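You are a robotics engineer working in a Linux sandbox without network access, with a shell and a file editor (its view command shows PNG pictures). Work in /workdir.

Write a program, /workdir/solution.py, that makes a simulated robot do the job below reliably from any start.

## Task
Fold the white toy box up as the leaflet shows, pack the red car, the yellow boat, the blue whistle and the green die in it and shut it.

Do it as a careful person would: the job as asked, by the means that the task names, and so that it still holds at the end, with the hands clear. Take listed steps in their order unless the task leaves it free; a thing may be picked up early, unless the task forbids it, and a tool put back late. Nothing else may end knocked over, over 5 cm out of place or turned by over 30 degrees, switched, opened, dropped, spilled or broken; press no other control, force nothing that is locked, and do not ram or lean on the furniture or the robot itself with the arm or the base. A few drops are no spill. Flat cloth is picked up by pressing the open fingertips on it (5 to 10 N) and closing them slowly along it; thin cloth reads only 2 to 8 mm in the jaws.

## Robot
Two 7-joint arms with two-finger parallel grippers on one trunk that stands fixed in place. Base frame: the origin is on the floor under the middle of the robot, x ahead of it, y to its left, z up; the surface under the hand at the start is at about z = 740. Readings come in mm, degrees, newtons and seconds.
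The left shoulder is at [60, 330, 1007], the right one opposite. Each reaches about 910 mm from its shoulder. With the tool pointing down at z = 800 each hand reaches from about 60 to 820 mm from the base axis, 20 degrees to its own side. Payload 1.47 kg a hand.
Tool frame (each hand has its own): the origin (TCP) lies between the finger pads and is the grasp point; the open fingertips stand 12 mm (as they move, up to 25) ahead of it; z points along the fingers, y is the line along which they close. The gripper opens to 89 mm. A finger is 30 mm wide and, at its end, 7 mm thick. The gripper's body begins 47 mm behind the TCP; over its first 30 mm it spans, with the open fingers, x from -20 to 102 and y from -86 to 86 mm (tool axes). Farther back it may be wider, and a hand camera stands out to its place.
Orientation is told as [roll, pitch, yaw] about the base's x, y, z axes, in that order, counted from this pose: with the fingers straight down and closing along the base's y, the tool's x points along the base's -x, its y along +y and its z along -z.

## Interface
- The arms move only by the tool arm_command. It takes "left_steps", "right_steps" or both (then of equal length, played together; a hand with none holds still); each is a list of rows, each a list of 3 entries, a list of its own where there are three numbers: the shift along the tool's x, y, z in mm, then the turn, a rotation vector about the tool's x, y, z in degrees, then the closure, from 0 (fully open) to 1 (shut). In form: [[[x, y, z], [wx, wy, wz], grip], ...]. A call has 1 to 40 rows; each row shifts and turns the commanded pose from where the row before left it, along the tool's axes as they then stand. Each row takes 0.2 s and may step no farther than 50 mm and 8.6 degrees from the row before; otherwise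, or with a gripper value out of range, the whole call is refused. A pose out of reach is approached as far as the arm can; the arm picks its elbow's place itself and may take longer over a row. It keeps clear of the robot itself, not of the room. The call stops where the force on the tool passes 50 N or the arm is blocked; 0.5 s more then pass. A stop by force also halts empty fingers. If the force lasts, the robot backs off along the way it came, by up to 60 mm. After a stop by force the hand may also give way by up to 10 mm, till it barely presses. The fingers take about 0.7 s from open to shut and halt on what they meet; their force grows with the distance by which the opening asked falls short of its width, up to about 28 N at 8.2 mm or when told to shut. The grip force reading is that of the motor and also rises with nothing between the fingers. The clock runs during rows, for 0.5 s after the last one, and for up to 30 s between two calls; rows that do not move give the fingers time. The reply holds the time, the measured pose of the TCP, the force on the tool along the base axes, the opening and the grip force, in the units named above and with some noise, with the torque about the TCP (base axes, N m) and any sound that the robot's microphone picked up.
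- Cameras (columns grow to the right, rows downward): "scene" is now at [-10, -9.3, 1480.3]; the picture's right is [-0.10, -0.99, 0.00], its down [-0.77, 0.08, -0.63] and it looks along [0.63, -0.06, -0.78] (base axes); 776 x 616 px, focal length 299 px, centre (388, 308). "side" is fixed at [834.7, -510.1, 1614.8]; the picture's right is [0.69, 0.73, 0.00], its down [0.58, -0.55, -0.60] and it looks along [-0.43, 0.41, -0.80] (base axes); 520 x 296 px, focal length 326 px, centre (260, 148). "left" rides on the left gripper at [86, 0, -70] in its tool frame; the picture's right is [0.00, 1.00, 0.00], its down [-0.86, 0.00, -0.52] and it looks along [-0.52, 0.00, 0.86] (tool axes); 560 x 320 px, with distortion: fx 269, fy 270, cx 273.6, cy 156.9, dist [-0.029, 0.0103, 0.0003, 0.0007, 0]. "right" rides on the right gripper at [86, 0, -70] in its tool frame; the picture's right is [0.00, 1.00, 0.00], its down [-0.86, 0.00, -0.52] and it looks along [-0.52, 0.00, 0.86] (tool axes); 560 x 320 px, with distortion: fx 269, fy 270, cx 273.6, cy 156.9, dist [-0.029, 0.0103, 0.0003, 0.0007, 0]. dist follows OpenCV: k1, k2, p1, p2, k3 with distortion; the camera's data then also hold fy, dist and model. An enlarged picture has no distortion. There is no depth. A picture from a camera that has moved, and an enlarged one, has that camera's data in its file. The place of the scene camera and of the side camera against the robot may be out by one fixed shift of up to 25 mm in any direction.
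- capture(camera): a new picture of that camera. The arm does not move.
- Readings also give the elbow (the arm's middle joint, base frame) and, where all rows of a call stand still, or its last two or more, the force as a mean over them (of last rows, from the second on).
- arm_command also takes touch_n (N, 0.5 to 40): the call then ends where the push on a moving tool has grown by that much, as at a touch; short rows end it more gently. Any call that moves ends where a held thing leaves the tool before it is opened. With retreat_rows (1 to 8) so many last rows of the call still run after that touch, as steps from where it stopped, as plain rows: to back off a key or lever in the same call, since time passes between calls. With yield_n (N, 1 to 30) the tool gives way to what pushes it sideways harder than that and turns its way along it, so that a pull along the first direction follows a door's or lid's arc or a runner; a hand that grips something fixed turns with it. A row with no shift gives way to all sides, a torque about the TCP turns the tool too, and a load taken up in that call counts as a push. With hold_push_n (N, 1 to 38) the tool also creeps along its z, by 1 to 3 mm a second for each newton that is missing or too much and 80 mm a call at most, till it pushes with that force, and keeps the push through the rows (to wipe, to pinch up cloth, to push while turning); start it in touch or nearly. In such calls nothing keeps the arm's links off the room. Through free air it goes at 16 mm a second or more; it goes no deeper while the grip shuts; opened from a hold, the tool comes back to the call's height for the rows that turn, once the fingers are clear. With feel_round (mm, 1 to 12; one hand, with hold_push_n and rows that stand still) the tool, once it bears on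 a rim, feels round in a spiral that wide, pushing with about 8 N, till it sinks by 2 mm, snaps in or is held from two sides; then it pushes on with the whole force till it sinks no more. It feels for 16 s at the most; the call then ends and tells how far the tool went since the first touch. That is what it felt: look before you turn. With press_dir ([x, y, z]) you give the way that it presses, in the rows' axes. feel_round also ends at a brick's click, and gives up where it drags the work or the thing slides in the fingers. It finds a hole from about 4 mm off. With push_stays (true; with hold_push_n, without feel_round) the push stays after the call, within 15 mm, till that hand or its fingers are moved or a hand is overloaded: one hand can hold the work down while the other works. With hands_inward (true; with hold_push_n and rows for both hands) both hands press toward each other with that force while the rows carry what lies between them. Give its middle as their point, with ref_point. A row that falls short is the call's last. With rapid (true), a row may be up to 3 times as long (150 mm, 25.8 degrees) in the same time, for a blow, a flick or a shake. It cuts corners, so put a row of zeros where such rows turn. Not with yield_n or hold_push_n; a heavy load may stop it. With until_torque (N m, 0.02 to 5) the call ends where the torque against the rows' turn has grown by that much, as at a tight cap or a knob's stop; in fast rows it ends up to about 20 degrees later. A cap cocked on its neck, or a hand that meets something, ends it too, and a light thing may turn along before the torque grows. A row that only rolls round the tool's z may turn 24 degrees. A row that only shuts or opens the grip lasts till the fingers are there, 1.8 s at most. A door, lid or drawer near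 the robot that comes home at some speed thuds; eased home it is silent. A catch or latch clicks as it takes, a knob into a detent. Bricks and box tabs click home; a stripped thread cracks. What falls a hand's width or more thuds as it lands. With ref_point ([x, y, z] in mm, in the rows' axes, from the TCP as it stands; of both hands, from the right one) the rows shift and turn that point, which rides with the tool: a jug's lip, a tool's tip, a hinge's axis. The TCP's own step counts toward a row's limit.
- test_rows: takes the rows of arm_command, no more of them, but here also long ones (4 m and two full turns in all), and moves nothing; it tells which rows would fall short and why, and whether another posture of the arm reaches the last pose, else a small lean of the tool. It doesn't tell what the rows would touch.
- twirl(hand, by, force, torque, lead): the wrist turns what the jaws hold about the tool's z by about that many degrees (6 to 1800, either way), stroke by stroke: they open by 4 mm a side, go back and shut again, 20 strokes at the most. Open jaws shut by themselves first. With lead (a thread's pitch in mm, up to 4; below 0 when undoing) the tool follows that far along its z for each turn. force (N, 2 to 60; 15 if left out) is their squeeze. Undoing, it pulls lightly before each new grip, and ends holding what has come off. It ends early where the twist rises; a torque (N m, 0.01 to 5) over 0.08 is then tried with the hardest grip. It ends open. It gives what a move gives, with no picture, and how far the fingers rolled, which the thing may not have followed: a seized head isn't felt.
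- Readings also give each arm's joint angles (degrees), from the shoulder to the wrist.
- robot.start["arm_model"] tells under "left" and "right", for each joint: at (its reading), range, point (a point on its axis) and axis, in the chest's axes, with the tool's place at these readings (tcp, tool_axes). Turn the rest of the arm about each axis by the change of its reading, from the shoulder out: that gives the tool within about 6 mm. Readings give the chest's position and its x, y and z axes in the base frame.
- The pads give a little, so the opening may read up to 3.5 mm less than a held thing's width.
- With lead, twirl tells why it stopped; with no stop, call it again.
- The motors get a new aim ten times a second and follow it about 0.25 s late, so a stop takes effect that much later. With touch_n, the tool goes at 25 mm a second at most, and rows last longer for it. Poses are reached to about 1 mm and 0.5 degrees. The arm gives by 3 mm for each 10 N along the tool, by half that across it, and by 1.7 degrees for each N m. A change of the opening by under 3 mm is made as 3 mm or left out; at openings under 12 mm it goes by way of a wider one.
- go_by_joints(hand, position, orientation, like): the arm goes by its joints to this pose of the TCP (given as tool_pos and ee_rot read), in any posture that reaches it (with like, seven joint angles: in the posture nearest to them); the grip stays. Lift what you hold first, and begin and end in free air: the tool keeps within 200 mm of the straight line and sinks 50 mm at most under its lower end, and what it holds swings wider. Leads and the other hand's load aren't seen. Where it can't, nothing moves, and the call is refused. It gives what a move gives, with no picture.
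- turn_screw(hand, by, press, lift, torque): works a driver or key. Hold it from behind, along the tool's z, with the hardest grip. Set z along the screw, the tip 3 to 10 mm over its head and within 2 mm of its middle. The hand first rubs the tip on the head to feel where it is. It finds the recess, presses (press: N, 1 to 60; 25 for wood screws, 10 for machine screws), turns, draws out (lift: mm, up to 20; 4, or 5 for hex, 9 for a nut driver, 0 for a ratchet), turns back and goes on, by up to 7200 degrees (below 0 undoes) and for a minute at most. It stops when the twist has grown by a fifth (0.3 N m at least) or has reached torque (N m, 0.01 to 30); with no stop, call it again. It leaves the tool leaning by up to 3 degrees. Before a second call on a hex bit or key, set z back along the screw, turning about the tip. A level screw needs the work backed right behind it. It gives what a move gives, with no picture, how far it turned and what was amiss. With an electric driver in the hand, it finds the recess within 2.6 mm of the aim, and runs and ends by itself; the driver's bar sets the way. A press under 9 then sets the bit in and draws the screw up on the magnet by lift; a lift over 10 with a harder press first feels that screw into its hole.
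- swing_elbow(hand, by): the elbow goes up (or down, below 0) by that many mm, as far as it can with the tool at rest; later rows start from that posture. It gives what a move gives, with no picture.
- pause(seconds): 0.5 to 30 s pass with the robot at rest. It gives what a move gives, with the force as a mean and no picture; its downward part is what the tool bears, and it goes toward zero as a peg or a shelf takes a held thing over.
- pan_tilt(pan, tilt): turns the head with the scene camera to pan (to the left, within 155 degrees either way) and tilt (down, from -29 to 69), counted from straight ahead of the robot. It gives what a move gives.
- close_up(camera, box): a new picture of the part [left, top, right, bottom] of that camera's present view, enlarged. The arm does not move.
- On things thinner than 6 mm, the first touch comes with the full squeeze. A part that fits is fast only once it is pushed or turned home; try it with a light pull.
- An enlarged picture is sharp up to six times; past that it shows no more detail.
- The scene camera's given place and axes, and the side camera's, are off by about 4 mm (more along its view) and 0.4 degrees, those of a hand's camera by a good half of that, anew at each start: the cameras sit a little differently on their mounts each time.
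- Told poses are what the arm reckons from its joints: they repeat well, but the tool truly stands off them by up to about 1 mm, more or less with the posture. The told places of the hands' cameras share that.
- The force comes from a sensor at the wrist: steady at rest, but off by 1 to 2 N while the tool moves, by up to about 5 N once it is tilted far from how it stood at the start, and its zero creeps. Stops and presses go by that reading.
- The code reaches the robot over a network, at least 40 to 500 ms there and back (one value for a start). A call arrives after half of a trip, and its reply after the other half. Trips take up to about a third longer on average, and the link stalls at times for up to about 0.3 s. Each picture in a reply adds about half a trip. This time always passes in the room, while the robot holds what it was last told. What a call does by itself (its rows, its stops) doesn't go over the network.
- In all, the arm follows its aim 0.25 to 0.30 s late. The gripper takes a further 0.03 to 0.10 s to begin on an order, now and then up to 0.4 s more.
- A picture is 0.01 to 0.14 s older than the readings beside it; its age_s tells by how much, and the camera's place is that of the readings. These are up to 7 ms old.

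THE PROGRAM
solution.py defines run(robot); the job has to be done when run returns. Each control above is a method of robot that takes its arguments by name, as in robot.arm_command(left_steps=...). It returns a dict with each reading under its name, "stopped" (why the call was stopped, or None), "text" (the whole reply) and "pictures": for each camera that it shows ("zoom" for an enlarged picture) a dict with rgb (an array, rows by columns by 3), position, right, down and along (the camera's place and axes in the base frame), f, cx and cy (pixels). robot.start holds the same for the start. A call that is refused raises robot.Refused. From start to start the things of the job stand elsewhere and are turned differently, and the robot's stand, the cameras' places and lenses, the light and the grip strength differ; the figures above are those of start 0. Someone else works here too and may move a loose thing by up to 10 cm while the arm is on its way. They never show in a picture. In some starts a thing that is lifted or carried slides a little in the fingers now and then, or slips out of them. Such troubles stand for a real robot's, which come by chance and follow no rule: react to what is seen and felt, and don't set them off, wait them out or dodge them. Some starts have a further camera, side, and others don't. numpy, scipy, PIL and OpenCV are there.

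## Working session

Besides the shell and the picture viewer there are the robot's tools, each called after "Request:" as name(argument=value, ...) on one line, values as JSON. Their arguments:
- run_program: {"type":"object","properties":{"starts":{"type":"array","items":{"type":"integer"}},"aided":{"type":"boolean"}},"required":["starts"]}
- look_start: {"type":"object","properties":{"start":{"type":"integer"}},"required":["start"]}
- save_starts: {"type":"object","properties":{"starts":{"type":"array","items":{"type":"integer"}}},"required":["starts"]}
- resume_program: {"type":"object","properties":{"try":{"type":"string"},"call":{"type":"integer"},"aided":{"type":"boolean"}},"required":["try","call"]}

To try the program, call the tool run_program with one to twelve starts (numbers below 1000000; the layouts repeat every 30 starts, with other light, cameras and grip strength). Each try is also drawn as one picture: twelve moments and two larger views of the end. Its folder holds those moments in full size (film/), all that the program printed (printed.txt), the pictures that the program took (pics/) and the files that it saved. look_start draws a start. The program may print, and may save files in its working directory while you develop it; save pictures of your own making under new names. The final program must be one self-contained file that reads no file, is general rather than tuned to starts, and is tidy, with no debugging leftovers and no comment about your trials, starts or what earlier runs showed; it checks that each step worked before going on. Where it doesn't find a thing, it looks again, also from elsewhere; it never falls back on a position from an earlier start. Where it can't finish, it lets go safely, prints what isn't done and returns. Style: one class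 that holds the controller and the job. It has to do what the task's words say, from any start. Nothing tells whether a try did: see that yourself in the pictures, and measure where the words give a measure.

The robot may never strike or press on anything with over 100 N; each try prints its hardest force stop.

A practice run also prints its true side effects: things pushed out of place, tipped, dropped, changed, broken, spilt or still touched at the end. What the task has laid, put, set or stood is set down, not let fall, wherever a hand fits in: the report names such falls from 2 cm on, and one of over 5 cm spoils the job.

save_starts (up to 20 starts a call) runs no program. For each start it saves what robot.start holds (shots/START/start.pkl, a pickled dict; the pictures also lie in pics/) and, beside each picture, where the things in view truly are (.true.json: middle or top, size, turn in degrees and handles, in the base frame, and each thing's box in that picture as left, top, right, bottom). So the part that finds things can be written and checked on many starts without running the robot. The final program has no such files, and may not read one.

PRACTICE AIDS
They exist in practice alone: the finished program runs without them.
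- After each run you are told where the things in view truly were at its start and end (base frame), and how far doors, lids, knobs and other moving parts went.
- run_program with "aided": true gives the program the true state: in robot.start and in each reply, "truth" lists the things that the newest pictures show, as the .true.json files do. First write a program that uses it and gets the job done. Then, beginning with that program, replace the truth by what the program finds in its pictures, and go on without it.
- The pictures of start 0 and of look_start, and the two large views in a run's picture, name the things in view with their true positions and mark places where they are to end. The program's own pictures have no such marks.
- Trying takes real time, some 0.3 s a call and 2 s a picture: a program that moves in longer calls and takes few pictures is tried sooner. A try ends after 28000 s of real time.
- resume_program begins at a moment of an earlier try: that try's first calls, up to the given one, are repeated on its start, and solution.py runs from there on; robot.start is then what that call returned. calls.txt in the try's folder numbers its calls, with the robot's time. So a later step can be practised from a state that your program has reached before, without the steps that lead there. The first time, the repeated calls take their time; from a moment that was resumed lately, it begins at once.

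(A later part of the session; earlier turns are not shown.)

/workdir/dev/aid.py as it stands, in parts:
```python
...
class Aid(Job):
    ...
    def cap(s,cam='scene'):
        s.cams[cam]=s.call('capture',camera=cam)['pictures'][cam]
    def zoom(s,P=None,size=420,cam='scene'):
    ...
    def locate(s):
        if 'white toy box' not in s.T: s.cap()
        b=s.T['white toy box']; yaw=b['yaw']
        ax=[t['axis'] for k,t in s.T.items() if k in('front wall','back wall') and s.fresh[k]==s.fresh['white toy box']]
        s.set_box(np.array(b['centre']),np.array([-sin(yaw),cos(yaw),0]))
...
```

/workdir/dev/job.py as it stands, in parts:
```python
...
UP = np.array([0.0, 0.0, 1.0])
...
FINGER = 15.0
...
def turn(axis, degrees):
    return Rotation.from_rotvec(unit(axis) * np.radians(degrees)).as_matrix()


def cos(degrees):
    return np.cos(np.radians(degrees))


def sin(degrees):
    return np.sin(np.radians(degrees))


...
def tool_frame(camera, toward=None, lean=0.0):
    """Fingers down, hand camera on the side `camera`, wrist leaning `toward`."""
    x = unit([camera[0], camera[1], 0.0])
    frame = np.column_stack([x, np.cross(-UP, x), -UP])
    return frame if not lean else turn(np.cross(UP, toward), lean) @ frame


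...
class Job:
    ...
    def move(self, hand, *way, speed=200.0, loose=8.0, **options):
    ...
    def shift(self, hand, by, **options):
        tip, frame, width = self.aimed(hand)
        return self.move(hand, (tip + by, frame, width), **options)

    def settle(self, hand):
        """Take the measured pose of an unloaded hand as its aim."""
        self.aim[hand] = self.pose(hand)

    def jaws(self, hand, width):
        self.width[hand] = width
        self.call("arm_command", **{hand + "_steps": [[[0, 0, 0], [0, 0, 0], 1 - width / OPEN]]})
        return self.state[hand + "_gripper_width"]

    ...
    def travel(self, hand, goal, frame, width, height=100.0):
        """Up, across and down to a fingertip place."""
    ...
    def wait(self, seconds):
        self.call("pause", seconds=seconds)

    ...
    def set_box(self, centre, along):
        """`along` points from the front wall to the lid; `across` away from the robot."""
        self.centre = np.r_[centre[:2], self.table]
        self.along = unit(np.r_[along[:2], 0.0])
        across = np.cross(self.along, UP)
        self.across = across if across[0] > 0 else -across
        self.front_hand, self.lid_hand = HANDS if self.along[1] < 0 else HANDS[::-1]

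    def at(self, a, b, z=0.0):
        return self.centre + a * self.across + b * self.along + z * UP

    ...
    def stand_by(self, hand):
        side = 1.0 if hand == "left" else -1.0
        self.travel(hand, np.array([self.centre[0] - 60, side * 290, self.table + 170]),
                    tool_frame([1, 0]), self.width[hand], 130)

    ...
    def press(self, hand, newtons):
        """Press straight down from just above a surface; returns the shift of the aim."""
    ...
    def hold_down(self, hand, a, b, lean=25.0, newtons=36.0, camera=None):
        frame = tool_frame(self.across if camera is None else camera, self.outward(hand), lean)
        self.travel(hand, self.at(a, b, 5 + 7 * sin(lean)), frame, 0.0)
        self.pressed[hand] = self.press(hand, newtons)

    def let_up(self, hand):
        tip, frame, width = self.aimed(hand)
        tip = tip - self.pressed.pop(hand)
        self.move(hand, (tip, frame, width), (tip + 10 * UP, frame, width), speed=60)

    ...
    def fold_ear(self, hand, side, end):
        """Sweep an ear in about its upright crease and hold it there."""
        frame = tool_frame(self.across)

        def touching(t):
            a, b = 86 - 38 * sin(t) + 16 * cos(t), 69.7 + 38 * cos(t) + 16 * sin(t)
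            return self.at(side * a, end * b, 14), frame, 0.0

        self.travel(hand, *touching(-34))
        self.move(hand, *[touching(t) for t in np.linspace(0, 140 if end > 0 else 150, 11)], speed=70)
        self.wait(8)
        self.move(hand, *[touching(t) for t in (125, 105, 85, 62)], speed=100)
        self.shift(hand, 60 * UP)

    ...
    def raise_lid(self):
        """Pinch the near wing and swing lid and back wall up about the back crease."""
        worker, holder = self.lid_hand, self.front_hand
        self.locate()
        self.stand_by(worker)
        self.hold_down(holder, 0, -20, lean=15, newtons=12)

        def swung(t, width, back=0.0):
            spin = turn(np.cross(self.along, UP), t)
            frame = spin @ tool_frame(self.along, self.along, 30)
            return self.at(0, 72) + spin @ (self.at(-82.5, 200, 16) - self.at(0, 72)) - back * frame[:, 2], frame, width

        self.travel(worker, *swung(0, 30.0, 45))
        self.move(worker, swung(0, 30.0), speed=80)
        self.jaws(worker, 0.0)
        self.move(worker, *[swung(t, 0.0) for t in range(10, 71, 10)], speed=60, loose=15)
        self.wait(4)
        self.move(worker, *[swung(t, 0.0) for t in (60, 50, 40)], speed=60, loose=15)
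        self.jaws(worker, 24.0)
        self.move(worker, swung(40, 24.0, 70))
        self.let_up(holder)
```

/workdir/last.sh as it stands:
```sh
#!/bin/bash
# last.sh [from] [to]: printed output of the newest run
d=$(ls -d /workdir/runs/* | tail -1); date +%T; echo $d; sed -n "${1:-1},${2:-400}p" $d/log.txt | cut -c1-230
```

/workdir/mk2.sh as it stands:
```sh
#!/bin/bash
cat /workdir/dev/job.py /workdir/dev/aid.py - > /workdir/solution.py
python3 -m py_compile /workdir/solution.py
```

View /workdir/runs/044_start1/pics/260_zoom.png

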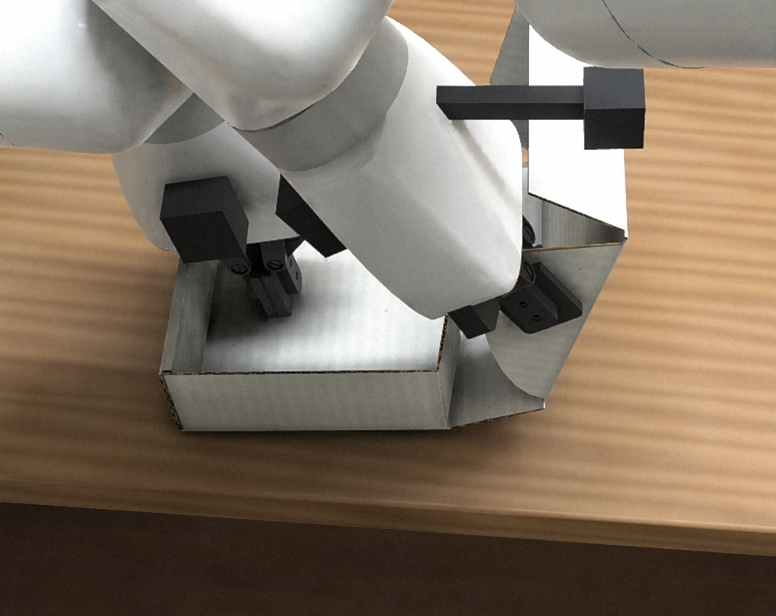

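```bash
cd /workdir && grep -n "^26 " runs/044_start1/log.txt; cat dev/lib.py | head -80
```

```text
26:26 492s r[-82.8 114.7 119.6] w2 e206 L[-1  8 16] R[ 0 -6 -2] lid=54 Ls=89 fw=90 box[533  51 750] -180/7  [('right hand out of reach, approached as far as the arm can', 'row 14 (row 14: the arm would meet the other arm; short by 9.0 mm and 4.0 degrees)')]
import numpy as np, cv2, time
from scipy.spatial.transform import Rotation as Rot
np.set_printoptions(precision=1, suppress=True, linewidth=200)
R0=np.diag([-1.,1.,-1.])
def unit(v):
    v=np.asarray(v,float); return v/np.linalg.norm(v)
def rot(axis,deg): return Rot.from_rotvec(unit(axis)*np.radians(deg)).as_matrix()
def frame(z,y):
    z=unit(z); y=np.asarray(y,float); y=unit(y-z*(y@z)); return np.stack([np.cross(y,z),y,z],1)
def framex(z,x):
    z=unit(z); x=np.asarray(x,float); x=unit(x-z*(x@z)); return np.stack([x,np.cross(z,x),z],1)
class Dev:
    def __init__(s,robot):
        s.r=robot; s.cams=dict(robot.start.get('pictures',{})); s.last=dict(robot.start); s.T={}; s.fresh={}; s.take(robot.start)
        s.cmd={h:s.pose(h) for h in ('left','right')}
        s.grip={h:float(np.clip(1-s.last[h+'_gripper_width']/89,0,1)) for h in ('left','right')}
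        for h in s.grip:
            if s.grip[h]>.95: s.grip[h]=1.
            if s.grip[h]<.02: s.grip[h]=0.
    def take(s,r):
        s.last.update(r)
        for t in r.get('truth',[]) or []: k=t['name'].replace('white toy box ',''); s.T[k]=t; s.fresh[k]=s.last['clock']
        return r
    def pose(s,h):
        return np.array(s.last[h+'_tool_pos'],float), Rot.from_euler('xyz',s.last[h+'_ee_rot'],degrees=True).as_matrix()@R0
    def rows(s,h,way,step=40,turn=8):
        p,R=s.cmd[h]; out=[]; g=s.grip[h]
        for w in way:
            q=p if w[0] is None else np.asarray(w[0],float); Q=R if len(w)<2 or w[1] is None else w[1]
            g1=w[2] if len(w)>2 and w[2] is not None else g
            rv=Rot.from_matrix(R.T@Q).as_rotvec()
            n=max(1,int(np.ceil(max(np.linalg.norm(q-p)/step,np.degrees(np.linalg.norm(rv))/turn)-1e-6)))
            if len(w)>3: n=max(n,w[3])
            d=(q-p)/n; dR=Rot.from_rotvec(rv/n).as_matrix()
            for i in range(n):
                out.append([(R.T@d).tolist(),np.degrees(rv/n).tolist(),float(g+(g1-g)*(i+1)/n) if len(w)>3 else float(g1)]); R=R@dR
            p=q; g=g1
        return out,(p,R),g
    def move(s,left=None,right=None,step=40,turn=8,quiet=False,**kw):
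        a={}; end={}
        for h,w in (('left',left),('right',right)):
            if w is not None:
                a[h],end[h],s.grip[h]=s.rows(h,w,step,turn)
        n=max(len(v) for v in a.values())
        for h in a: a[h]+=[[[0,0,0],[0,0,0],s.grip[h]]]*(n-len(a[h]))
        for i in range(0,n,40):
            r=s.take(s.r.arm_command(**{h+'_steps':a[h][i:i+40] for h in a},**kw))
            if r['stopped']: break
        for h in a:
            s.cmd[h]=s.pose(h) if (r['stopped'] or any(k.startswith(h+' hand out of reach') for k in r) or np.linalg.norm(s.pose(h)[0]-end[h][0])>8 or 'hold_push_n' in kw or 'yield_n' in kw) else end[h]
        if not quiet or r['stopped'] or any('reach' in k or 'leant' in k for k in r):
            extra=[k for k in r if k not in ('stopped','text','truth','pictures','clock','chest position','chest axes','head pan, tilt') and not k.startswith(('left_','right_')) and 'joints allow' not in k and not k.startswith('stop')]
            print('t=%.1f'%r['clock'],' '.join('%s p%s err%s F%s w%.1f'%(h[0],s.pose(h)[0],s.pose(h)[0]-end[h][0],np.array(r[h+'_force']),r[h+'_gripper_width']) for h in a),' '.join('| %s F%s'%(h[0],np.array(r[h+'_force'])) for h in ('left','right') if h not in a),(r['stopped'] or '')[:90],[(k,r[k]) for k in extra] or '')
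        return r
    def go(s,h,*way,**kw): return s.move(**{h:list(way)},**kw)
    def joints(s,h,p,R,**kw):
        e=Rot.from_matrix(R@R0.T).as_euler('xyz',degrees=True)
        r=s.take(s.r.go_by_joints(hand=h,position=list(map(float,p)),orientation=e.tolist(),**kw)); s.cmd[h]=s.pose(h)
        print('joints',h,s.pose(h)[0],np.array(r[h+'_joint angles']),r['stopped'] or '')
        return r
    def posture(s,h,p,R):
        import pickle
        if not hasattr(s,'arm'):
            s.arm={k:Arm(MODEL[k]) for k in MODEL}
        a=s.arm[h]; best=None
        for j7 in (-120,0,120):
          for j5 in (-60,0,60):
            q0=np.array([25,15,0,100,j5,60,j7],float)
            pull=np.array([25,15,0,100,0,60,0.])
            q,e=a.ik(p,R,q0,pull)
            c=e*100+np.sum((np.abs(q-a.rng.mean(1))/(np.diff(a.rng)[:,0]/2))**4)+abs(q[2])/90+(5 if q[5]<5 else 0)
            if best is None or c<best[0]: best=(c,q,e)
        return best[1]
    def fly(s,h,p,R):
        q=s.posture(h,p,R); print('like',q)
        return s.joints(h,p,R,like=q.tolist())
    def cap(s,cam='scene'): return s.take(s.r.capture(camera=cam))
    def zoom(s,P,size=300,cam='scene'):
        c=s.cams.get(cam)
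        if c is None or cam in('left','right'): c=s.cams[cam]=s.cap(cam)['pictures'][cam]
```

```bash
cd /workdir && python3 - <<'EOF'
s=open('dev/job.py').read()
a=s.index("        self.hold_down(holder, 0, -20, lean=15, newtons=12)")
s=s[:a]+'''        self.hold_down(holder, 35, -15, lean=4, newtons=12)

        def swung(t, width, back=0.0):
            axis = np.cross(self.along, UP)
            frame = turn(axis, 0.7 * t) @ tool_frame(self.along, self.along, 30)
            arm = turn(axis, t) @ (self.along * (128 - t / 30) + UP * 16)
            return self.at(-82.5, 72) + arm - back * frame[:, 2], frame, width

        self.travel(worker, *swung(0, 30.0, 45))
        self.move(worker, swung(0, 30.0), speed=80)
        self.jaws(worker, 0.0)
        for t in range(10, 71, 10):
            self.move(worker, swung(t, 0.0), speed=60, loose=15)
        self.wait(4)
        self.move(worker, *[swung(t, 0.0) for t in (60, 50, 40)], speed=60, loose=15)
        self.jaws(worker, 24.0)
        self.shift(worker, -60 * self.across * 0 + 0 * UP)
        self.move(worker, swung(40, 24.0, 70))
        self.let_up(holder)
'''
open('dev/job.py','w').write(s)
EOF
./mk2.sh <<'EOF'
def body(j):
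    j.cap(); j.locate()
    j.raise_lid()
    j.stand_by(j.front_hand); 
    j.shift(j.lid_hand,100*UP)
    j.stand_by(j.lid_hand)
    j.zoom(j.at(0,80,40),450)
EOF
```

```text
(no output)
```

Request:
resume_program(try="044_start1", call=203, aided=true)

```text
start 1: the program ran to its end; ended at 518 s after 24 calls; force stops 0; side effects: none; picture: runs/045_start1/film.png
truly, at the start (base frame, mm): white toy box middle [557.0, 73.0, 741.0], turned 179.0 degrees; red car middle [514.0, 417.0, 749.0], turned -73.0 degrees; white toy box inside top [557.0, 72.0, 742.0], turned 179.0 degrees; yellow boat middle [820.0, -345.0, 750.0], turned -41.0 degrees; blue whistle middle [647.0, -408.0, 748.0], turned -94.0 degrees; green die middle [678.0, 366.0, 750.0], turned 95.0 degrees; white toy box inner wall middle [561.0, 227.0, 741.0], turned to -0.0 degrees (shut 90.0, open 0.0); white toy box right front ear middle [448.0, 174.0, 741.0], turned to -0.0 degrees (shut 90.0, open 0.0); white toy box wall top middle [560.0, 199.0, 741.0], turned to -0.0 degrees (shut 90.0, open 0.0); white toy box front wall middle [559.0, 171.0, 741.0], turned to -0.0 degrees (shut 90.0, open 0.0); white toy box right lid wing middle [450.0, -121.0, 741.0], turned to 0.0 degrees (shut 90.0, open 0.0); white toy box lid flap middle [550.0, -210.0, 741.0], turned to 0.0 degrees (shut 90.0, open 0.0); white toy box right side middle [445.0, 75.0, 741.0], turned to -0.0 degrees (shut 90.0, open 0.0); white toy box left front ear middle [671.0, 169.0, 741.0], turned to -0.0 degrees (shut 90.0, open 0.0); white toy box lid middle [552.0, -120.0, 741.0], turned to 0.0 degrees (shut 90.0, open 0.0); white toy box right back ear middle [443.0, -22.0, 741.0], turned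 to 0.0 degrees (shut 90.0, open 0.0)
truly, at the end (base frame, mm): white toy box middle [532.0, 52.0, 741.0], turned -179.0 degrees; red car middle [514.0, 417.0, 749.0], turned -73.0 degrees; white toy box inside top [532.0, 50.0, 742.0], turned -179.0 degrees; yellow boat middle [820.0, -345.0, 750.0], turned -41.0 degrees; blue whistle middle [647.0, -408.0, 748.0], turned -94.0 degrees; white toy box lid flap middle [534.0, -186.0, 836.0], turned to 89.2 degrees (shut 90.0, open 0.0); white toy box right lid wing middle [451.0, -126.0, 813.0], turned to 89.6 degrees (shut 90.0, open 0.0); white toy box lid middle [534.0, -128.0, 793.0], turned to -15.8 degrees (shut 90.0, open 0.0); white toy box wall top middle [531.0, 122.0, 793.0], turned to 81.5 degrees (shut 90.0, open 0.0); white toy box front wall middle [531.0, 124.0, 767.0], turned to 89.5 degrees (shut 90.0, open 0.0); white toy box inner wall middle [531.0, 119.0, 768.0], turned to 97.6 degrees (shut 90.0, open 0.0); white toy box left lid wing middle [617.0, -124.0, 813.0], turned to 87.5 degrees (shut 90.0, open 0.0); white toy box right side middle [446.0, 51.0, 767.0], turned to 89.3 degrees (shut 90.0, open 0.0); white toy box back wall middle [533.0, -42.0, 756.0], turned to 34.6 degrees (shut 90.0, open 0.0); white toy box right back ear middle [474.0, -21.0, 767.0], turned to 85.6 degrees (shut 90.0, open 0.0); white toy box left side middle [619.0, 52.0, 767.0], turned to 88.8 degrees (shut 90.0, open 0.0)
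truly, parts that move: white toy box inner wall turns from 90 (shut) to 0 (open) degrees: -0 at the start, -0 to 97.6 on the way, 97.6 at the end; white toy box right front ear turns from 90 (shut) to 0 (open) degrees: -0 at the start, -0 to -0 on the way, -0 at the end; white toy box wall top turns from 90 (shut) to 0 (open) degrees: -0 at the start, -0 to 90 on the way, 81.5 at the end; white toy box front wall turns from 90 (shut) to 0 (open) degrees: -0 at the start, -0 to 89.5 on the way, 89.5 at the end; white toy box right lid wing turns from 90 (shut) to 0 (open) degrees: 0 at the start, 0 to 90.1 on the way, 89.6 at the end; white toy box lid flap turns from 90 (shut) to 0 (open) degrees: 0 at the start, 0 to 89.2 on the way, 89.2 at the end; white toy box right side turns from 90 (shut) to 0 (open) degrees: -0 at the start, -0 to 90.1 on the way, 89.3 at the end; white toy box left front ear turns from 90 (shut) to 0 (open) degrees: -0 at the start, -0 to -0 on the way, -0 at the end
24 517s close_up L[0 0 0] R[0 0 0] fw=90   [('4.05 times; it has an f, cx and cy of its own', '')]
ANGLES Rs=89.3 Ls=88.8 fw=89.5 top=81.5 in=97.6 bw=34.6 lid=-15.8 flap=89.2 Lw=87.5 Rw=89.6 Lbe=84.9 Rbe=85.6
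```

```bash
cd /workdir && ./last.sh | cut -c1-170; ls runs/045*/pics
```

```text
11:51:22
/workdir/runs/045_start1
1 472s capture L[0 0 0] R[0 0 0] Rw=90 Rbe=84 flap=89 Lw=88 Lbe=79 Rs=90 Ls=91 in=89 box[531  50 741] -179/0  [('taken', '')]
2 475s r[-65.8 339.3 170.1] w0 e324 L[0 0 0] R[0 0 0]    
3 478s l[ 35.3 -14.5   6. ] w0 e263 L[0 0 1] R[0 0 0] top=90   
4 480s l[ 35.3 -14.6   1.8] w0 e263 L[-2  1 11] R[1 0 0]    
5 485s r[-83.3 223.1  54.6] w30 e322 L[-2  1 11] R[1 0 0]  box[532  50 741] -179/0  
6 486s r[-83.  200.2  16.4] w30 e316 L[-2  1 11] R[1 0 0]    
7 488s r[-83.2 200.7  16.7] w2 e316 L[ 0  0 10] R[1 0 0]    
8 489s r[-82.8 196.8  37. ] w2 e309 L[ 0  0 10] R[ 0 -3 -2] lid=-4 bw=12 Ls=90   
9 490s r[-83.4 189.7  55.9] w2 e306 L[-1  2 12] R[ 0 -4 -3] bw=18 Lbe=80 box[532  51 742] -179/1  
10 492s r[-84.5 177.6  74.7] w2 e304 L[-1  3 12] R[-1 -5 -3] lid=2 bw=23 Lbe=81 Ls=88 in=95 top=84 box[532  52 743] -180/2  
11 493s r[-83.2 161.4  93.3] w2 e298 L[ 1  2 10] R[-1 -3 -2] lid=-10 bw=44 Rbe=87 Lbe=86 in=98 top=82 box[533  51 741] -180/0  
12 494s r[-83.3 144.4 107.1] w2 e288 L[1 2 9] R[-2 -6  2] lid=-16 bw=57 Rbe=88 Lbe=87 box[533  52 741] -180/0  
13 496s r[-83.  123.3 118.4] w2 e273 L[ 1  2 10] R[-2 -4  3] lid=-25 bw=74 Rbe=89 Lbe=88   
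14 497s r[-82.7 101.5 124.8] w2 e252 L[ 1  2 10] R[ 0 -3  2] Rw=89 lid=-34 bw=89 Lbe=90   
15 502s pause L[ 1  2 10] R[ 0 -2  1]    
16 504s r[-83.1 159.3  94.9] w2 e299 L[ 1  3 10] R[ 0 -2  2] lid=-14 bw=48 Rbe=87 Lbe=86   
17 505s r[-82.5 158.9  93. ] w24 e298 L[ 0  2 10] R[1 0 0] lid=-16 bw=35 Rbe=86 Lbe=85   
18 506s r[-82.5 159.   93.1] w24 e298 L[ 0  2 10] R[1 0 0]    
19 507s r[-83.4 161.4 163.4] w24 e309 L[1 2 9] R[1 0 0]    
20 509s l[ 34.6 -15.2  14.7] w0 e265 L[0 0 0] R[ 1  0 -1]  box[532  52 741] -179/0  
21 512s l[ -55.9 -241.2  169.2] w0 e326 L[0 0 0] R[1 1 0]    
22 513s r[-83.  162.  263.1] w24 e316 L[0 0 0] R[ 1  0 -1]    
23 517s r[-65.7 339.1 170.4] w24 e334 L[0 0 0] R[0 0 0]    
24 517s close_up L[0 0 0] R[0 0 0] fw=90   [('4.05 times; it has an f, cx and cy of its own', '')]
ANGLES Rs=89.3 Ls=88.8 fw=89.5 top=81.5 in=97.6 bw=34.6 lid=-15.8 flap=89.2 Lw=87.5 Rw=89.6 Lbe=84.9 Rbe=85.6
253_scene.json
253_scene.png
277_zoom.json
277_zoom.png
```

```bash
cd /workdir && python3 - <<'EOF'
s=open('dev/job.py').read()
a=s.index("        self.hold_down(holder, 35, -15, lean=4, newtons=12)")
s=s[:a]+'''        self.hold_down(holder, 35, 20, lean=15, newtons=12)

        def swung(t, width, back=0.0):
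            spin = turn(np.cross(self.along, UP), t)
            frame = spin @ tool_frame(self.along, self.along, 35)
            return self.at(-82.5, 72, 1) + spin @ (self.along * 126 + UP * 17) - back * frame[:, 2], frame, width

        self.travel(worker, *swung(0, 30.0, 45))
        self.move(worker, swung(0, 30.0), speed=80)
        self.jaws(worker, 0.0)
        self.move(worker, *[swung(t, 0.0) for t in range(10, 51, 10)], speed=60, loose=15)
        self.wait(3)
        self.move(worker, *[swung(t, 0.0) for t in (40, 30)], speed=60, loose=15)
        self.jaws(worker, 24.0)
        self.move(worker, swung(30, 24.0, 70))
        self.behind_lid()
        self.move(worker, *[self.pushing_lid(t) for t in range(20, 91, 10)], speed=70)
        self.wait(4)
        self.move(worker, *[self.pushing_lid(t) for t in (80, 70, 60, 50, 40)], speed=100)
        self.let_up(holder)

    def pushing_lid(self, t, radius=112.0):
        """Pose of the finger behind the lid when that has swung t degrees from flat; 180 is shut."""
        lean = min(20.0, (180 - t) / 2)
        frame = tool_frame(self.along, self.along, lean)
        out, normal = self.along * cos(t) + UP * sin(t), self.along * sin(t) - UP * cos(t)
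        hinge = self.at(0, 72, 0.8) + 52.1 * (out if t < 90 else UP)
        if t < 70:
            corner = hinge + 137 * out + (137 - radius) * frame[:, 2]
        else:
            corner = hinge + radius * out
        return corner + 0.8 * normal + FINGER * frame[:, 0] - 20 * self.across, frame, 0.0

    def behind_lid(self):
        tip, frame, width = self.pushing_lid(20)
        self.travel(self.lid_hand, tip + 25 * self.along, frame, width, height=220)

    def shut(self):
        worker, holder = self.lid_hand, self.front_hand
        self.locate()
        frame = tool_frame(-self.along, -self.along, 20)
        self.travel(holder, self.at(20, -64, 59) + FINGER * frame[:, 0], frame, 0.0)
        self.pressed[holder] = self.press(holder, 20)
        for t in list(range(20, 141, 15)) + list(range(146, 171, 6)):
            self.move(worker, self.pushing_lid(t), speed=70)
'''
s=s.replace("140 if end > 0 else 150","153")
open('dev/job.py','w').write(s)
EOF
./mk2.sh <<'EOF'
def body(j):
    j.cap(); j.locate()
    j.behind_lid()
    j.shut()
    j.zoom(j.at(0,0,40),300)
    j.let_up(j.front_hand)
    j.stand_by(j.front_hand)
    for t in (174,177,180):
        j.move(j.lid_hand,j.pushing_lid(t),speed=30,loose=20)
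    for i in range(4):
        j.shift(j.lid_hand,-3*UP,speed=30,loose=30)
    j.zoom(j.at(0,0,40),300)
    j.shift(j.lid_hand,100*UP)
    j.wait(3)
    j.zoom(j.at(0,0,40),300)
EOF
```

```text
(no output)
```

Request:
resume_program(try="045_start1", call=226, aided=true)

```text
start 1: the program ran to its end; ended at 572 s after 32 calls; force stops 0; side effects: none; picture: runs/046_start1/film.png
truly, at the start (base frame, mm): white toy box middle [557.0, 73.0, 741.0], turned 179.0 degrees; red car middle [514.0, 417.0, 749.0], turned -73.0 degrees; white toy box inside top [557.0, 72.0, 742.0], turned 179.0 degrees; yellow boat middle [820.0, -345.0, 750.0], turned -41.0 degrees; blue whistle middle [647.0, -408.0, 748.0], turned -94.0 degrees; green die middle [678.0, 366.0, 750.0], turned 95.0 degrees; white toy box inner wall middle [561.0, 227.0, 741.0], turned to -0.0 degrees (shut 90.0, open 0.0); white toy box right front ear middle [448.0, 174.0, 741.0], turned to -0.0 degrees (shut 90.0, open 0.0); white toy box wall top middle [560.0, 199.0, 741.0], turned to -0.0 degrees (shut 90.0, open 0.0); white toy box front wall middle [559.0, 171.0, 741.0], turned to -0.0 degrees (shut 90.0, open 0.0); white toy box right lid wing middle [450.0, -121.0, 741.0], turned to 0.0 degrees (shut 90.0, open 0.0); white toy box lid flap middle [550.0, -210.0, 741.0], turned to 0.0 degrees (shut 90.0, open 0.0); white toy box right side middle [445.0, 75.0, 741.0], turned to -0.0 degrees (shut 90.0, open 0.0); white toy box left front ear middle [671.0, 169.0, 741.0], turned to -0.0 degrees (shut 90.0, open 0.0); white toy box lid middle [552.0, -120.0, 741.0], turned to 0.0 degrees (shut 90.0, open 0.0); white toy box right back ear middle [443.0, -22.0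, 741.0], turned to 0.0 degrees (shut 90.0, open 0.0)
truly, at the end (base frame, mm): white toy box middle [533.0, 52.0, 741.0], turned -180.0 degrees; red car middle [514.0, 417.0, 749.0], turned -73.0 degrees; yellow boat middle [820.0, -345.0, 750.0], turned -41.0 degrees; blue whistle middle [647.0, -408.0, 748.0], turned -94.0 degrees; green die middle [678.0, 366.0, 750.0], turned 95.0 degrees; white toy box lid middle [533.0, 46.0, 797.0], turned to 88.9 degrees (shut 90.0, open 0.0); white toy box wall top middle [533.0, 122.0, 793.0], turned to 81.5 degrees (shut 90.0, open 0.0); white toy box lid flap middle [533.0, 115.0, 780.0], turned to 90.3 degrees (shut 90.0, open 0.0); white toy box right lid wing middle [450.0, 50.0, 777.0], turned to 89.5 degrees (shut 90.0, open 0.0); white toy box inner wall middle [533.0, 119.0, 768.0], turned to 97.6 degrees (shut 90.0, open 0.0); white toy box front wall middle [533.0, 124.0, 767.0], turned to 89.5 degrees (shut 90.0, open 0.0); white toy box right front ear middle [476.0, 121.0, 767.0], turned to 89.6 degrees (shut 90.0, open 0.0); white toy box right side middle [447.0, 51.0, 767.0], turned to 89.4 degrees (shut 90.0, open 0.0); white toy box left lid wing middle [616.0, 51.0, 778.0], turned to 87.9 degrees (shut 90.0, open 0.0); white toy box back wall middle [533.0, -22.0, 767.0], turned to 87.5 degrees (shut 90.0, open 0.0); white toy box right back ear middle [475.0, -18.0, 767.0], turned to 89.5 degrees (shut 90.0, open 0.0)
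truly, parts that move: white toy box inner wall turns from 90 (shut) to 0 (open) degrees: -0 at the start, -0 to 97.6 on the way, 97.6 at the end; white toy box right front ear turns from 90 (shut) to 0 (open) degrees: -0 at the start, -0 to 89.6 on the way, 89.6 at the end; white toy box wall top turns from 90 (shut) to 0 (open) degrees: -0 at the start, -0 to 90 on the way, 81.5 at the end; white toy box front wall turns from 90 (shut) to 0 (open) degrees: -0 at the start, -0 to 89.5 on the way, 89.5 at the end; white toy box right lid wing turns from 90 (shut) to 0 (open) degrees: 0 at the start, 0 to 90 on the way, 89.5 at the end; white toy box lid flap turns from 90 (shut) to 0 (open) degrees: 0 at the start, 0 to 99.4 on the way, 90.3 at the end; white toy box right side turns from 90 (shut) to 0 (open) degrees: -0 at the start, -0 to 90.1 on the way, 89.4 at the end; white toy box left front ear turns from 90 (shut) to 0 (open) degrees: -0 at the start, -0 to -0 on the way, -0 at the end
31 572s pause L[0 0 0] R[ 0  0 -1]    
ANGLES Rs=89.4 Ls=88.9 fw=89.5 top=81.5 in=97.6 bw=87.5 lid=88.9 flap=90.3 Lw=87.9 Rw=89.5 Rfe=89.6 Lbe=89.8 Rbe=89.5
```

```bash
cd /workdir && ./last.sh | cut -c1-170; ls runs/046*/pics
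```

```text
11:56:20
/workdir/runs/046_start1
1 517s capture L[0 0 0] R[0 0 0] flap=89 Rw=90 lid=-16 top=82 in=98 Lw=88 Rs=89 bw=35 Rbe=86 Ls=89 Lbe=85 box[532  52 741] -179/0  [('taken', '')]
2 523s r[-20.2 280.3  36.5] w0 e316 L[0 0 0] R[2 0 0]    
3 527s l[ 20.1 -77.6  53.8] w0 e302 L[0 0 0] R[1 0 0]    
4 528s l[ 20.4 -78.3  50.9] w0 e303 L[-4  1 18] R[1 0 0]    
5 530s r[-20.9 255.9  36. ] w0 e310 L[-3  0 17] R[1 0 0]    
6 531s r[-20.7 232.5  80.3] w0 e310 L[-3  1 17] R[ 1  0 -1] bw=46 Rbe=87 Lbe=86 box[532  52 741] -180/0  
7 534s r[-20.3 200.2 115.5] w0 e308 L[-3  1 17] R[1 0 0] lid=-12 bw=58 Rbe=88 Lbe=88 box[532  51 741] -180/0  
8 536s r[-20.3 158.8 143.1] w0 e303 L[-3  1 17] R[1 0 0] lid=-9 bw=70 box[532  51 742] -180/1  
9 537s r[-20.2 116.  155.7] w0 e295 L[-3  1 17] R[ 0  0 -1] lid=-7 bw=83 Rbe=89 Lbe=89 box[533  51 742] -180/1  
10 539s r[-20.1  77.6 158.5] w0 e285 L[-2  1 17] R[ 1  0 -1] lid=3 bw=90   
11 540s r[-20.4  49.  152.6] w0 e276 L[-2  1 17] R[ 1 -1  0] lid=18   
12 542s r[-20.   22.9 139. ] w0 e265 L[-2  2 17] R[ 0 -1  0] lid=34 box[533  51 743] -180/1  
13 543s r[-20.1   1.7 120.2] w0 e253 L[-2  1 17] R[1 0 0] lid=49 box[533  51 742] -180/1  
14 545s r[-20.9  -6.  111.5] w0 e244 L[-2  1 17] R[1 0 0] lid=56 box[533  51 742] -180/0  
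15 546s r[-21.1 -11.9 102.1] w0 e234 L[-2  0 17] R[0 0 0] lid=62 box[533  51 741] -180/0  
16 547s r[-21.  -16.1  91.8] w0 e224 L[-2  1 17] R[0 0 0] flap=99 lid=68   
17 549s r[-21.1 -20.9  81.6] w0 e213 L[-2  1 16] R[1 0 0] lid=74   
18 551s r[-21.  -23.6  70.4] w0 e202 L[-2  1 16] R[0 0 0] flap=97 lid=81   
19 551s close_up L[-2  1 16] R[0 0 0] fw=90 Rfe=90   [('6.10 times; it has an f, cx and cy of its own', '')]
20 553s l[ 20.1 -78.2  64. ] w0 e302 L[0 0 0] R[0 0 0]    
21 557s l[ -55.9 -239.8  169.8] w0 e327 L[0 0 0] R[1 0 0] flap=96 bw=90 box[533  52 741] -180/0  
22 559s r[-20.6 -25.   64.7] w0 e196 L[0 0 0] R[1 0 0] flap=94 lid=85   
23 560s r[-20.5 -25.3  59.3] w0 e191 L[0 0 0] R[0 0 0] flap=92 lid=88   
24 561s r[-20.5 -24.9  53.7] w0 e186 L[0 0 0] R[0 0 0] flap=89 lid=91   
25 562s r[-20.8 -24.9  51. ] w0 e186 L[0 0 0] R[0 0 1] lid=93   
26 564s r[-20.5 -25.4  50.3] w0 e185 L[0 0 0] R[-1 -1  5] Rbe=90   
27 565s r[-19.9 -25.9  50.5] w0 e184 L[0 0 0] R[-2 -2  9] bw=90   
28 566s r[-19.9 -25.9  50.4] w0 e184 L[0 0 0] R[-3 -3 13]  box[534  52 741] -180/0  
30 568s r[-20.6 -24.9 141.8] w0 e202 L[0 0 0] R[0 0 0] lid=89 bw=88 box[533  52 741] -180/0  
31 572s pause L[0 0 0] R[ 0  0 -1]    
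ANGLES Rs=89.4 Ls=88.9 fw=89.5 top=81.5 in=97.6 bw=87.5 lid=88.9 flap=90.3 Lw=87.9 Rw=89.5 Rfe=89.6 Lbe=89.8 Rbe=89.5
279_scene.json
279_scene.png
298_zoom.json
298_zoom.png
308_zoom.json
308_zoom.png
311_zoom.json
311_zoom.png
```

View /workdir/runs/046_start1/pics/311_zoom.png

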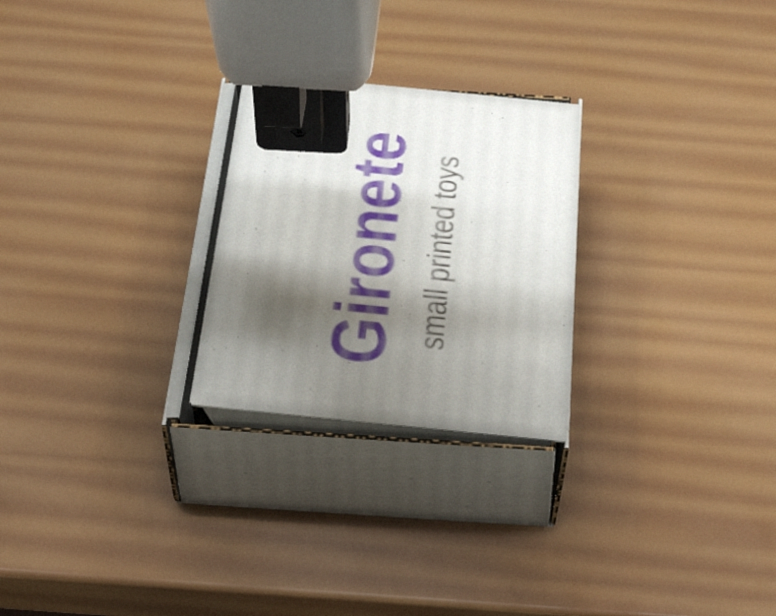

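```bash
cd /workdir && ./mk2.sh <<'EOF'
def body(j):
    j.cap(); j.locate()
    def show():
        j.cap(); print('   bw',j.T['back wall']['now'],'lid',j.T['lid']['now'],'flap',j.T['lid flap']['now'],j.T['lid']['centre'])
    show()
    j.wait(30); show()
    h=j.lid_hand
    fr=tool_frame(j.across)
    j.travel(h,j.at(0,-55,68),fr,0.)
    j.move(h,(j.at(0,-55,50),fr,0.),speed=30,loose=20); show()
    j.press(h,25); show()
    j.wait(25); show()
    j.settle(h)
    for i in range(5):
        j.shift(h,3*UP,speed=20); show()
    j.shift(h,50*UP); show()
    j.wait(10); show()
    print({k:v for k,v in j.T['lid'].items()})
EOF
```

```text
(no output)
```

Request:
resume_program(try="046_start1", call=257, aided=true)

```text
start 1: the program ran to its end; ended at 574 s after 3 calls; force stops 0; side effects: none; picture: runs/047_start1/film.png
truly, at the start (base frame, mm): white toy box middle [557.0, 73.0, 741.0], turned 179.0 degrees; red car middle [514.0, 417.0, 749.0], turned -73.0 degrees; white toy box inside top [557.0, 72.0, 742.0], turned 179.0 degrees; yellow boat middle [820.0, -345.0, 750.0], turned -41.0 degrees; blue whistle middle [647.0, -408.0, 748.0], turned -94.0 degrees; green die middle [678.0, 366.0, 750.0], turned 95.0 degrees; white toy box inner wall middle [561.0, 227.0, 741.0], turned to -0.0 degrees (shut 90.0, open 0.0); white toy box right front ear middle [448.0, 174.0, 741.0], turned to -0.0 degrees (shut 90.0, open 0.0); white toy box wall top middle [560.0, 199.0, 741.0], turned to -0.0 degrees (shut 90.0, open 0.0); white toy box front wall middle [559.0, 171.0, 741.0], turned to -0.0 degrees (shut 90.0, open 0.0); white toy box right lid wing middle [450.0, -121.0, 741.0], turned to 0.0 degrees (shut 90.0, open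 0.0); white toy box lid flap middle [550.0, -210.0, 741.0], turned to 0.0 degrees (shut 90.0, open 0.0); white toy box right side middle [445.0, 75.0, 741.0], turned to -0.0 degrees (shut 90.0, open 0.0); white toy box left front ear middle [671.0, 169.0, 741.0], turned to -0.0 degrees (shut 90.0, open 0.0); white toy box lid middle [552.0, -120.0, 741.0], turned to 0.0 degrees (shut 90.0, open 0.0); white toy box right back ear middle [443.0, -22.0, 741.0], turned to 0.0 degrees (shut 90.0, open 0.0)
truly, at the end (base frame, mm): white toy box middle [533.0, 52.0, 741.0], turned -180.0 degrees; red car middle [514.0, 417.0, 749.0], turned -73.0 degrees; white toy box inside top [533.0, 51.0, 742.0], turned -180.0 degrees; yellow boat middle [820.0, -345.0, 750.0], turned -41.0 degrees; blue whistle middle [647.0, -408.0, 748.0], turned -94.0 degrees; green die middle [678.0, 366.0, 750.0], turned 95.0 degrees; white toy box lid middle [533.0, 46.0, 797.0], turned to 88.9 degrees (shut 90.0, open 0.0); white toy box wall top middle [533.0, 122.0, 793.0], turned to 81.5 degrees (shut 90.0, open 0.0); white toy box lid flap middle [533.0, 115.0, 780.0], turned to 90.3 degrees (shut 90.0, open 0.0); white toy box right lid wing middle [450.0, 50.0, 777.0], turned to 89.5 degrees (shut 90.0, open 0.0); white toy box inner wall middle [533.0, 119.0, 768.0], turned to 97.6 degrees (shut 90.0, open 0.0); white toy box front wall middle [533.0, 124.0, 767.0], turned to 89.5 degrees (shut 90.0, open 0.0); white toy box right side middle [447.0, 51.0, 767.0], turned to 89.4 degrees (shut 90.0, open 0.0); white toy box left lid wing middle [616.0, 51.0, 778.0], turned to 87.9 degrees (shut 90.0, open 0.0); white toy box back wall middle [533.0, -22.0, 767.0], turned to 87.5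 degrees (shut 90.0, open 0.0); white toy box right back ear middle [475.0, -18.0, 767.0], turned to 89.5 degrees (shut 90.0, open 0.0)
truly, parts that move: white toy box inner wall turns from 90 (shut) to 0 (open) degrees: -0 at the start, -0 to 97.6 on the way, 97.6 at the end; white toy box right front ear turns from 90 (shut) to 0 (open) degrees: -0 at the start, -0 to 89.6 on the way, 89.6 at the end; white toy box wall top turns from 90 (shut) to 0 (open) degrees: -0 at the start, -0 to 81.5 on the way, 81.5 at the end; white toy box front wall turns from 90 (shut) to 0 (open) degrees: -0 at the start, -0 to 90 on the way, 89.5 at the end; white toy box right lid wing turns from 90 (shut) to 0 (open) degrees: 0 at the start, 0 to 89.6 on the way, 89.5 at the end; white toy box lid flap turns from 90 (shut) to 0 (open) degrees: 0 at the start, 0 to 99.4 on the way, 90.3 at the end; white toy box right side turns from 90 (shut) to 0 (open) degrees: -0 at the start, -0 to 89.4 on the way, 89.4 at the end; white toy box left front ear turns from 90 (shut) to 0 (open) degrees: -0 at the start, -0 to 90.5 on the way, 89.6 at the end

ANGLES Rs=89.4 fw=89.5 top=81.5 in=97.6 lid=88.9 flap=90.3 Lw=87.9 Rw=89.5 Lfe=89.6 Rfe=89.6
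```

```bash
cd /workdir && cat runs/047*/log.txt | cut -c1-500
```

```text
1 572s capture L[0 0 0] R[ 0  0 -1] lid=89 top=82 flap=90 Rw=90 in=98 fw=90 Rfe=90 Rs=89 Lfe=90 Lw=88 box[533  52 741] -180/0  [('taken', '')]
Traceback (most recent call last):
  File "solution.py", line 535, in staged
    try: body(j)
         ~~~~^^^
  File "solution.py", line 547, in body
    show()
    ~~~~^^
  File "solution.py", line 546, in show
    j.cap(); print('   bw',j.T['back wall']['now'],'lid',j.T['lid']['now'],'flap',j.T['lid flap']['now'],j.T['lid']['centre'])
                           ~~~^^^^^^^^^^^^^
KeyError: 'back wall'

ANGLES Rs=89.4 fw=89.5 top=81.5 in=97.6 lid=88.9 flap=90.3 Lw=87.9 Rw=89.5 Lfe=89.6 Rfe=89.6
```

```bash
cd /workdir && ./mk2.sh <<'EOF'
def body(j):
    j.cap(); j.locate()
    def show():
        print('   ',[j.T.get(k,{}).get('now') for k in ('back wall','lid','lid flap')],j.T['lid']['centre'],j.T['lid flap']['centre'],j.T['lid'].get('tilt'))
    show()
    j.wait(30); j.cap(); show()
    h=j.lid_hand
    fr=tool_frame(j.across)
    j.travel(h,j.at(0,-55,68),fr,0.)
    j.move(h,(j.at(0,-55,50),fr,0.),speed=30,loose=20); show()
    j.press(h,25); show()
    j.wait(25); show()
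    j.settle(h)
    for i in range(5):
        j.shift(h,3*UP,speed=20); show()
    j.shift(h,50*UP); show()
    j.wait(10); j.cap(); show()
    print({k:v for k,v in j.T['lid'].items()})
EOF
```

```text
(no output)
```

Request:
resume_program(try="046_start1", call=257, aided=true)

```text
start 1: the program ran to its end; ended at 573 s after 2 calls; force stops 0; side effects: none; picture: runs/048_start1/film.png
truly, at the start (base frame, mm): white toy box middle [557.0, 73.0, 741.0], turned 179.0 degrees; red car middle [514.0, 417.0, 749.0], turned -73.0 degrees; white toy box inside top [557.0, 72.0, 742.0], turned 179.0 degrees; yellow boat middle [820.0, -345.0, 750.0], turned -41.0 degrees; blue whistle middle [647.0, -408.0, 748.0], turned -94.0 degrees; green die middle [678.0, 366.0, 750.0], turned 95.0 degrees; white toy box inner wall middle [561.0, 227.0, 741.0], turned to -0.0 degrees (shut 90.0, open 0.0); white toy box right front ear middle [448.0, 174.0, 741.0], turned to -0.0 degrees (shut 90.0, open 0.0); white toy box wall top middle [560.0, 199.0, 741.0], turned to -0.0 degrees (shut 90.0, open 0.0); white toy box front wall middle [559.0, 171.0, 741.0], turned to -0.0 degrees (shut 90.0, open 0.0); white toy box right lid wing middle [450.0, -121.0, 741.0], turned to 0.0 degrees (shut 90.0, open 0.0); white toy box lid flap middle [550.0, -210.0, 741.0], turned to 0.0 degrees (shut 90.0, open 0.0); white toy box right side middle [445.0, 75.0, 741.0], turned to -0.0 degrees (shut 90.0, open 0.0); white toy box left front ear middle [671.0, 169.0, 741.0], turned to -0.0 degrees (shut 90.0, open 0.0); white toy box lid middle [552.0, -120.0, 741.0], turned to 0.0 degrees (shut 90.0, open 0.0); white toy box right back ear middle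 [443.0, -22.0, 741.0], turned to 0.0 degrees (shut 90.0, open 0.0)
truly, at the end (base frame, mm): red car middle [514.0, 417.0, 749.0], turned -73.0 degrees; yellow boat middle [820.0, -345.0, 750.0], turned -41.0 degrees; blue whistle middle [647.0, -408.0, 748.0], turned -94.0 degrees; green die middle [678.0, 366.0, 750.0], turned 95.0 degrees; white toy box lid middle [533.0, 46.0, 797.0], turned to 88.9 degrees (shut 90.0, open 0.0); white toy box wall top middle [533.0, 122.0, 793.0], turned to 81.5 degrees (shut 90.0, open 0.0); white toy box lid flap middle [533.0, 115.0, 780.0], turned to 90.3 degrees (shut 90.0, open 0.0); white toy box right lid wing middle [450.0, 50.0, 777.0], turned to 89.5 degrees (shut 90.0, open 0.0); white toy box inner wall middle [533.0, 119.0, 768.0], turned to 97.6 degrees (shut 90.0, open 0.0); white toy box front wall middle [533.0, 124.0, 767.0], turned to 89.5 degrees (shut 90.0, open 0.0); white toy box right side middle [447.0, 51.0, 767.0], turned to 89.4 degrees (shut 90.0, open 0.0); white toy box left lid wing middle [616.0, 51.0, 778.0], turned to 87.9 degrees (shut 90.0, open 0.0); white toy box back wall middle [533.0, -22.0, 767.0], turned to 87.5 degrees (shut 90.0, open 0.0); white toy box left side middle [619.0, 52.0, 767.0], turned to 89.4 degrees (shut 90.0, open 0.0); leaflet middle [929.0, 57.0, 873.0], turned -90.0 degrees
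truly, parts that move: white toy box inner wall turns from 90 (shut) to 0 (open) degrees: -0 at the start, -0 to 97.6 on the way, 97.6 at the end; white toy box right front ear turns from 90 (shut) to 0 (open) degrees: -0 at the start, -0 to -0 on the way, -0 at the end; white toy box wall top turns from 90 (shut) to 0 (open) degrees: -0 at the start, -0 to 81.5 on the way, 81.5 at the end; white toy box front wall turns from 90 (shut) to 0 (open) degrees: -0 at the start, -0 to 89.5 on the way, 89.5 at the end; white toy box right lid wing turns from 90 (shut) to 0 (open) degrees: 0 at the start, 0 to 89.5 on the way, 89.5 at the end; white toy box lid flap turns from 90 (shut) to 0 (open) degrees: 0 at the start, 0 to 90.3 on the way, 90.3 at the end; white toy box right side turns from 90 (shut) to 0 (open) degrees: -0 at the start, -0 to 89.4 on the way, 89.4 at the end; white toy box left front ear turns from 90 (shut) to 0 (open) degrees: -0 at the start, -0 to -0 on the way, -0 at the end

ANGLES Rs=89.4 Ls=89.4 fw=89.5 top=81.5 in=97.6 bw=87.5 lid=88.9 flap=90.3 Lw=87.9 Rw=89.5
```

```bash
cd /workdir && cat runs/048*/log.txt | cut -c1-500
```

```text
1 572s capture L[0 0 0] R[ 0  0 -1] lid=89 top=82 flap=90 Rw=90 in=98 fw=90 Rs=89 Lw=88 bw=88 Ls=89   [('taken', '')]
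Traceback (most recent call last):
  File "solution.py", line 535, in staged
    try: body(j)
         ~~~~^^^
  File "solution.py", line 544, in body
    j.cap(); j.locate()
             ~~~~~~~~^^
  File "solution.py", line 521, in locate
    b=s.T['white toy box']; yaw=b['yaw']
      ~~~^^^^^^^^^^^^^^^^^
KeyError: 'white toy box'

ANGLES Rs=89.4 Ls=89.4 fw=89.5 top=81.5 in=97.6 bw=87.5 lid=88.9 flap=90.3 Lw=87.9 Rw=89.5
```

```bash
cd /workdir && ./mk2.sh <<'EOF'
def body(j):
    j.cap(); j.set_box(np.array([533.,52,741]),np.array([0,-1.,0]))
    def show():
        print('   ',[j.T.get(k,{}).get('now') for k in ('back wall','lid','lid flap')],j.T['lid']['centre'],j.T['lid flap']['centre'],j.T['lid'].get('tilt'))
    show()
    j.wait(30); j.cap(); show()
    h=j.lid_hand
    fr=tool_frame(j.across)
    j.travel(h,j.at(0,-55,68),fr,0.)
    j.move(h,(j.at(0,-55,50),fr,0.),speed=30,loose=20); show()
    j.press(h,25); show()
    j.wait(25); show()
    j.settle(h)
    for i in range(5):
        j.shift(h,3*UP,speed=20); show()
    j.shift(h,50*UP); show()
    j.wait(10); j.cap(); show()
    print({k:v for k,v in j.T['lid'].items()})
EOF
```

```text
(no output)
```

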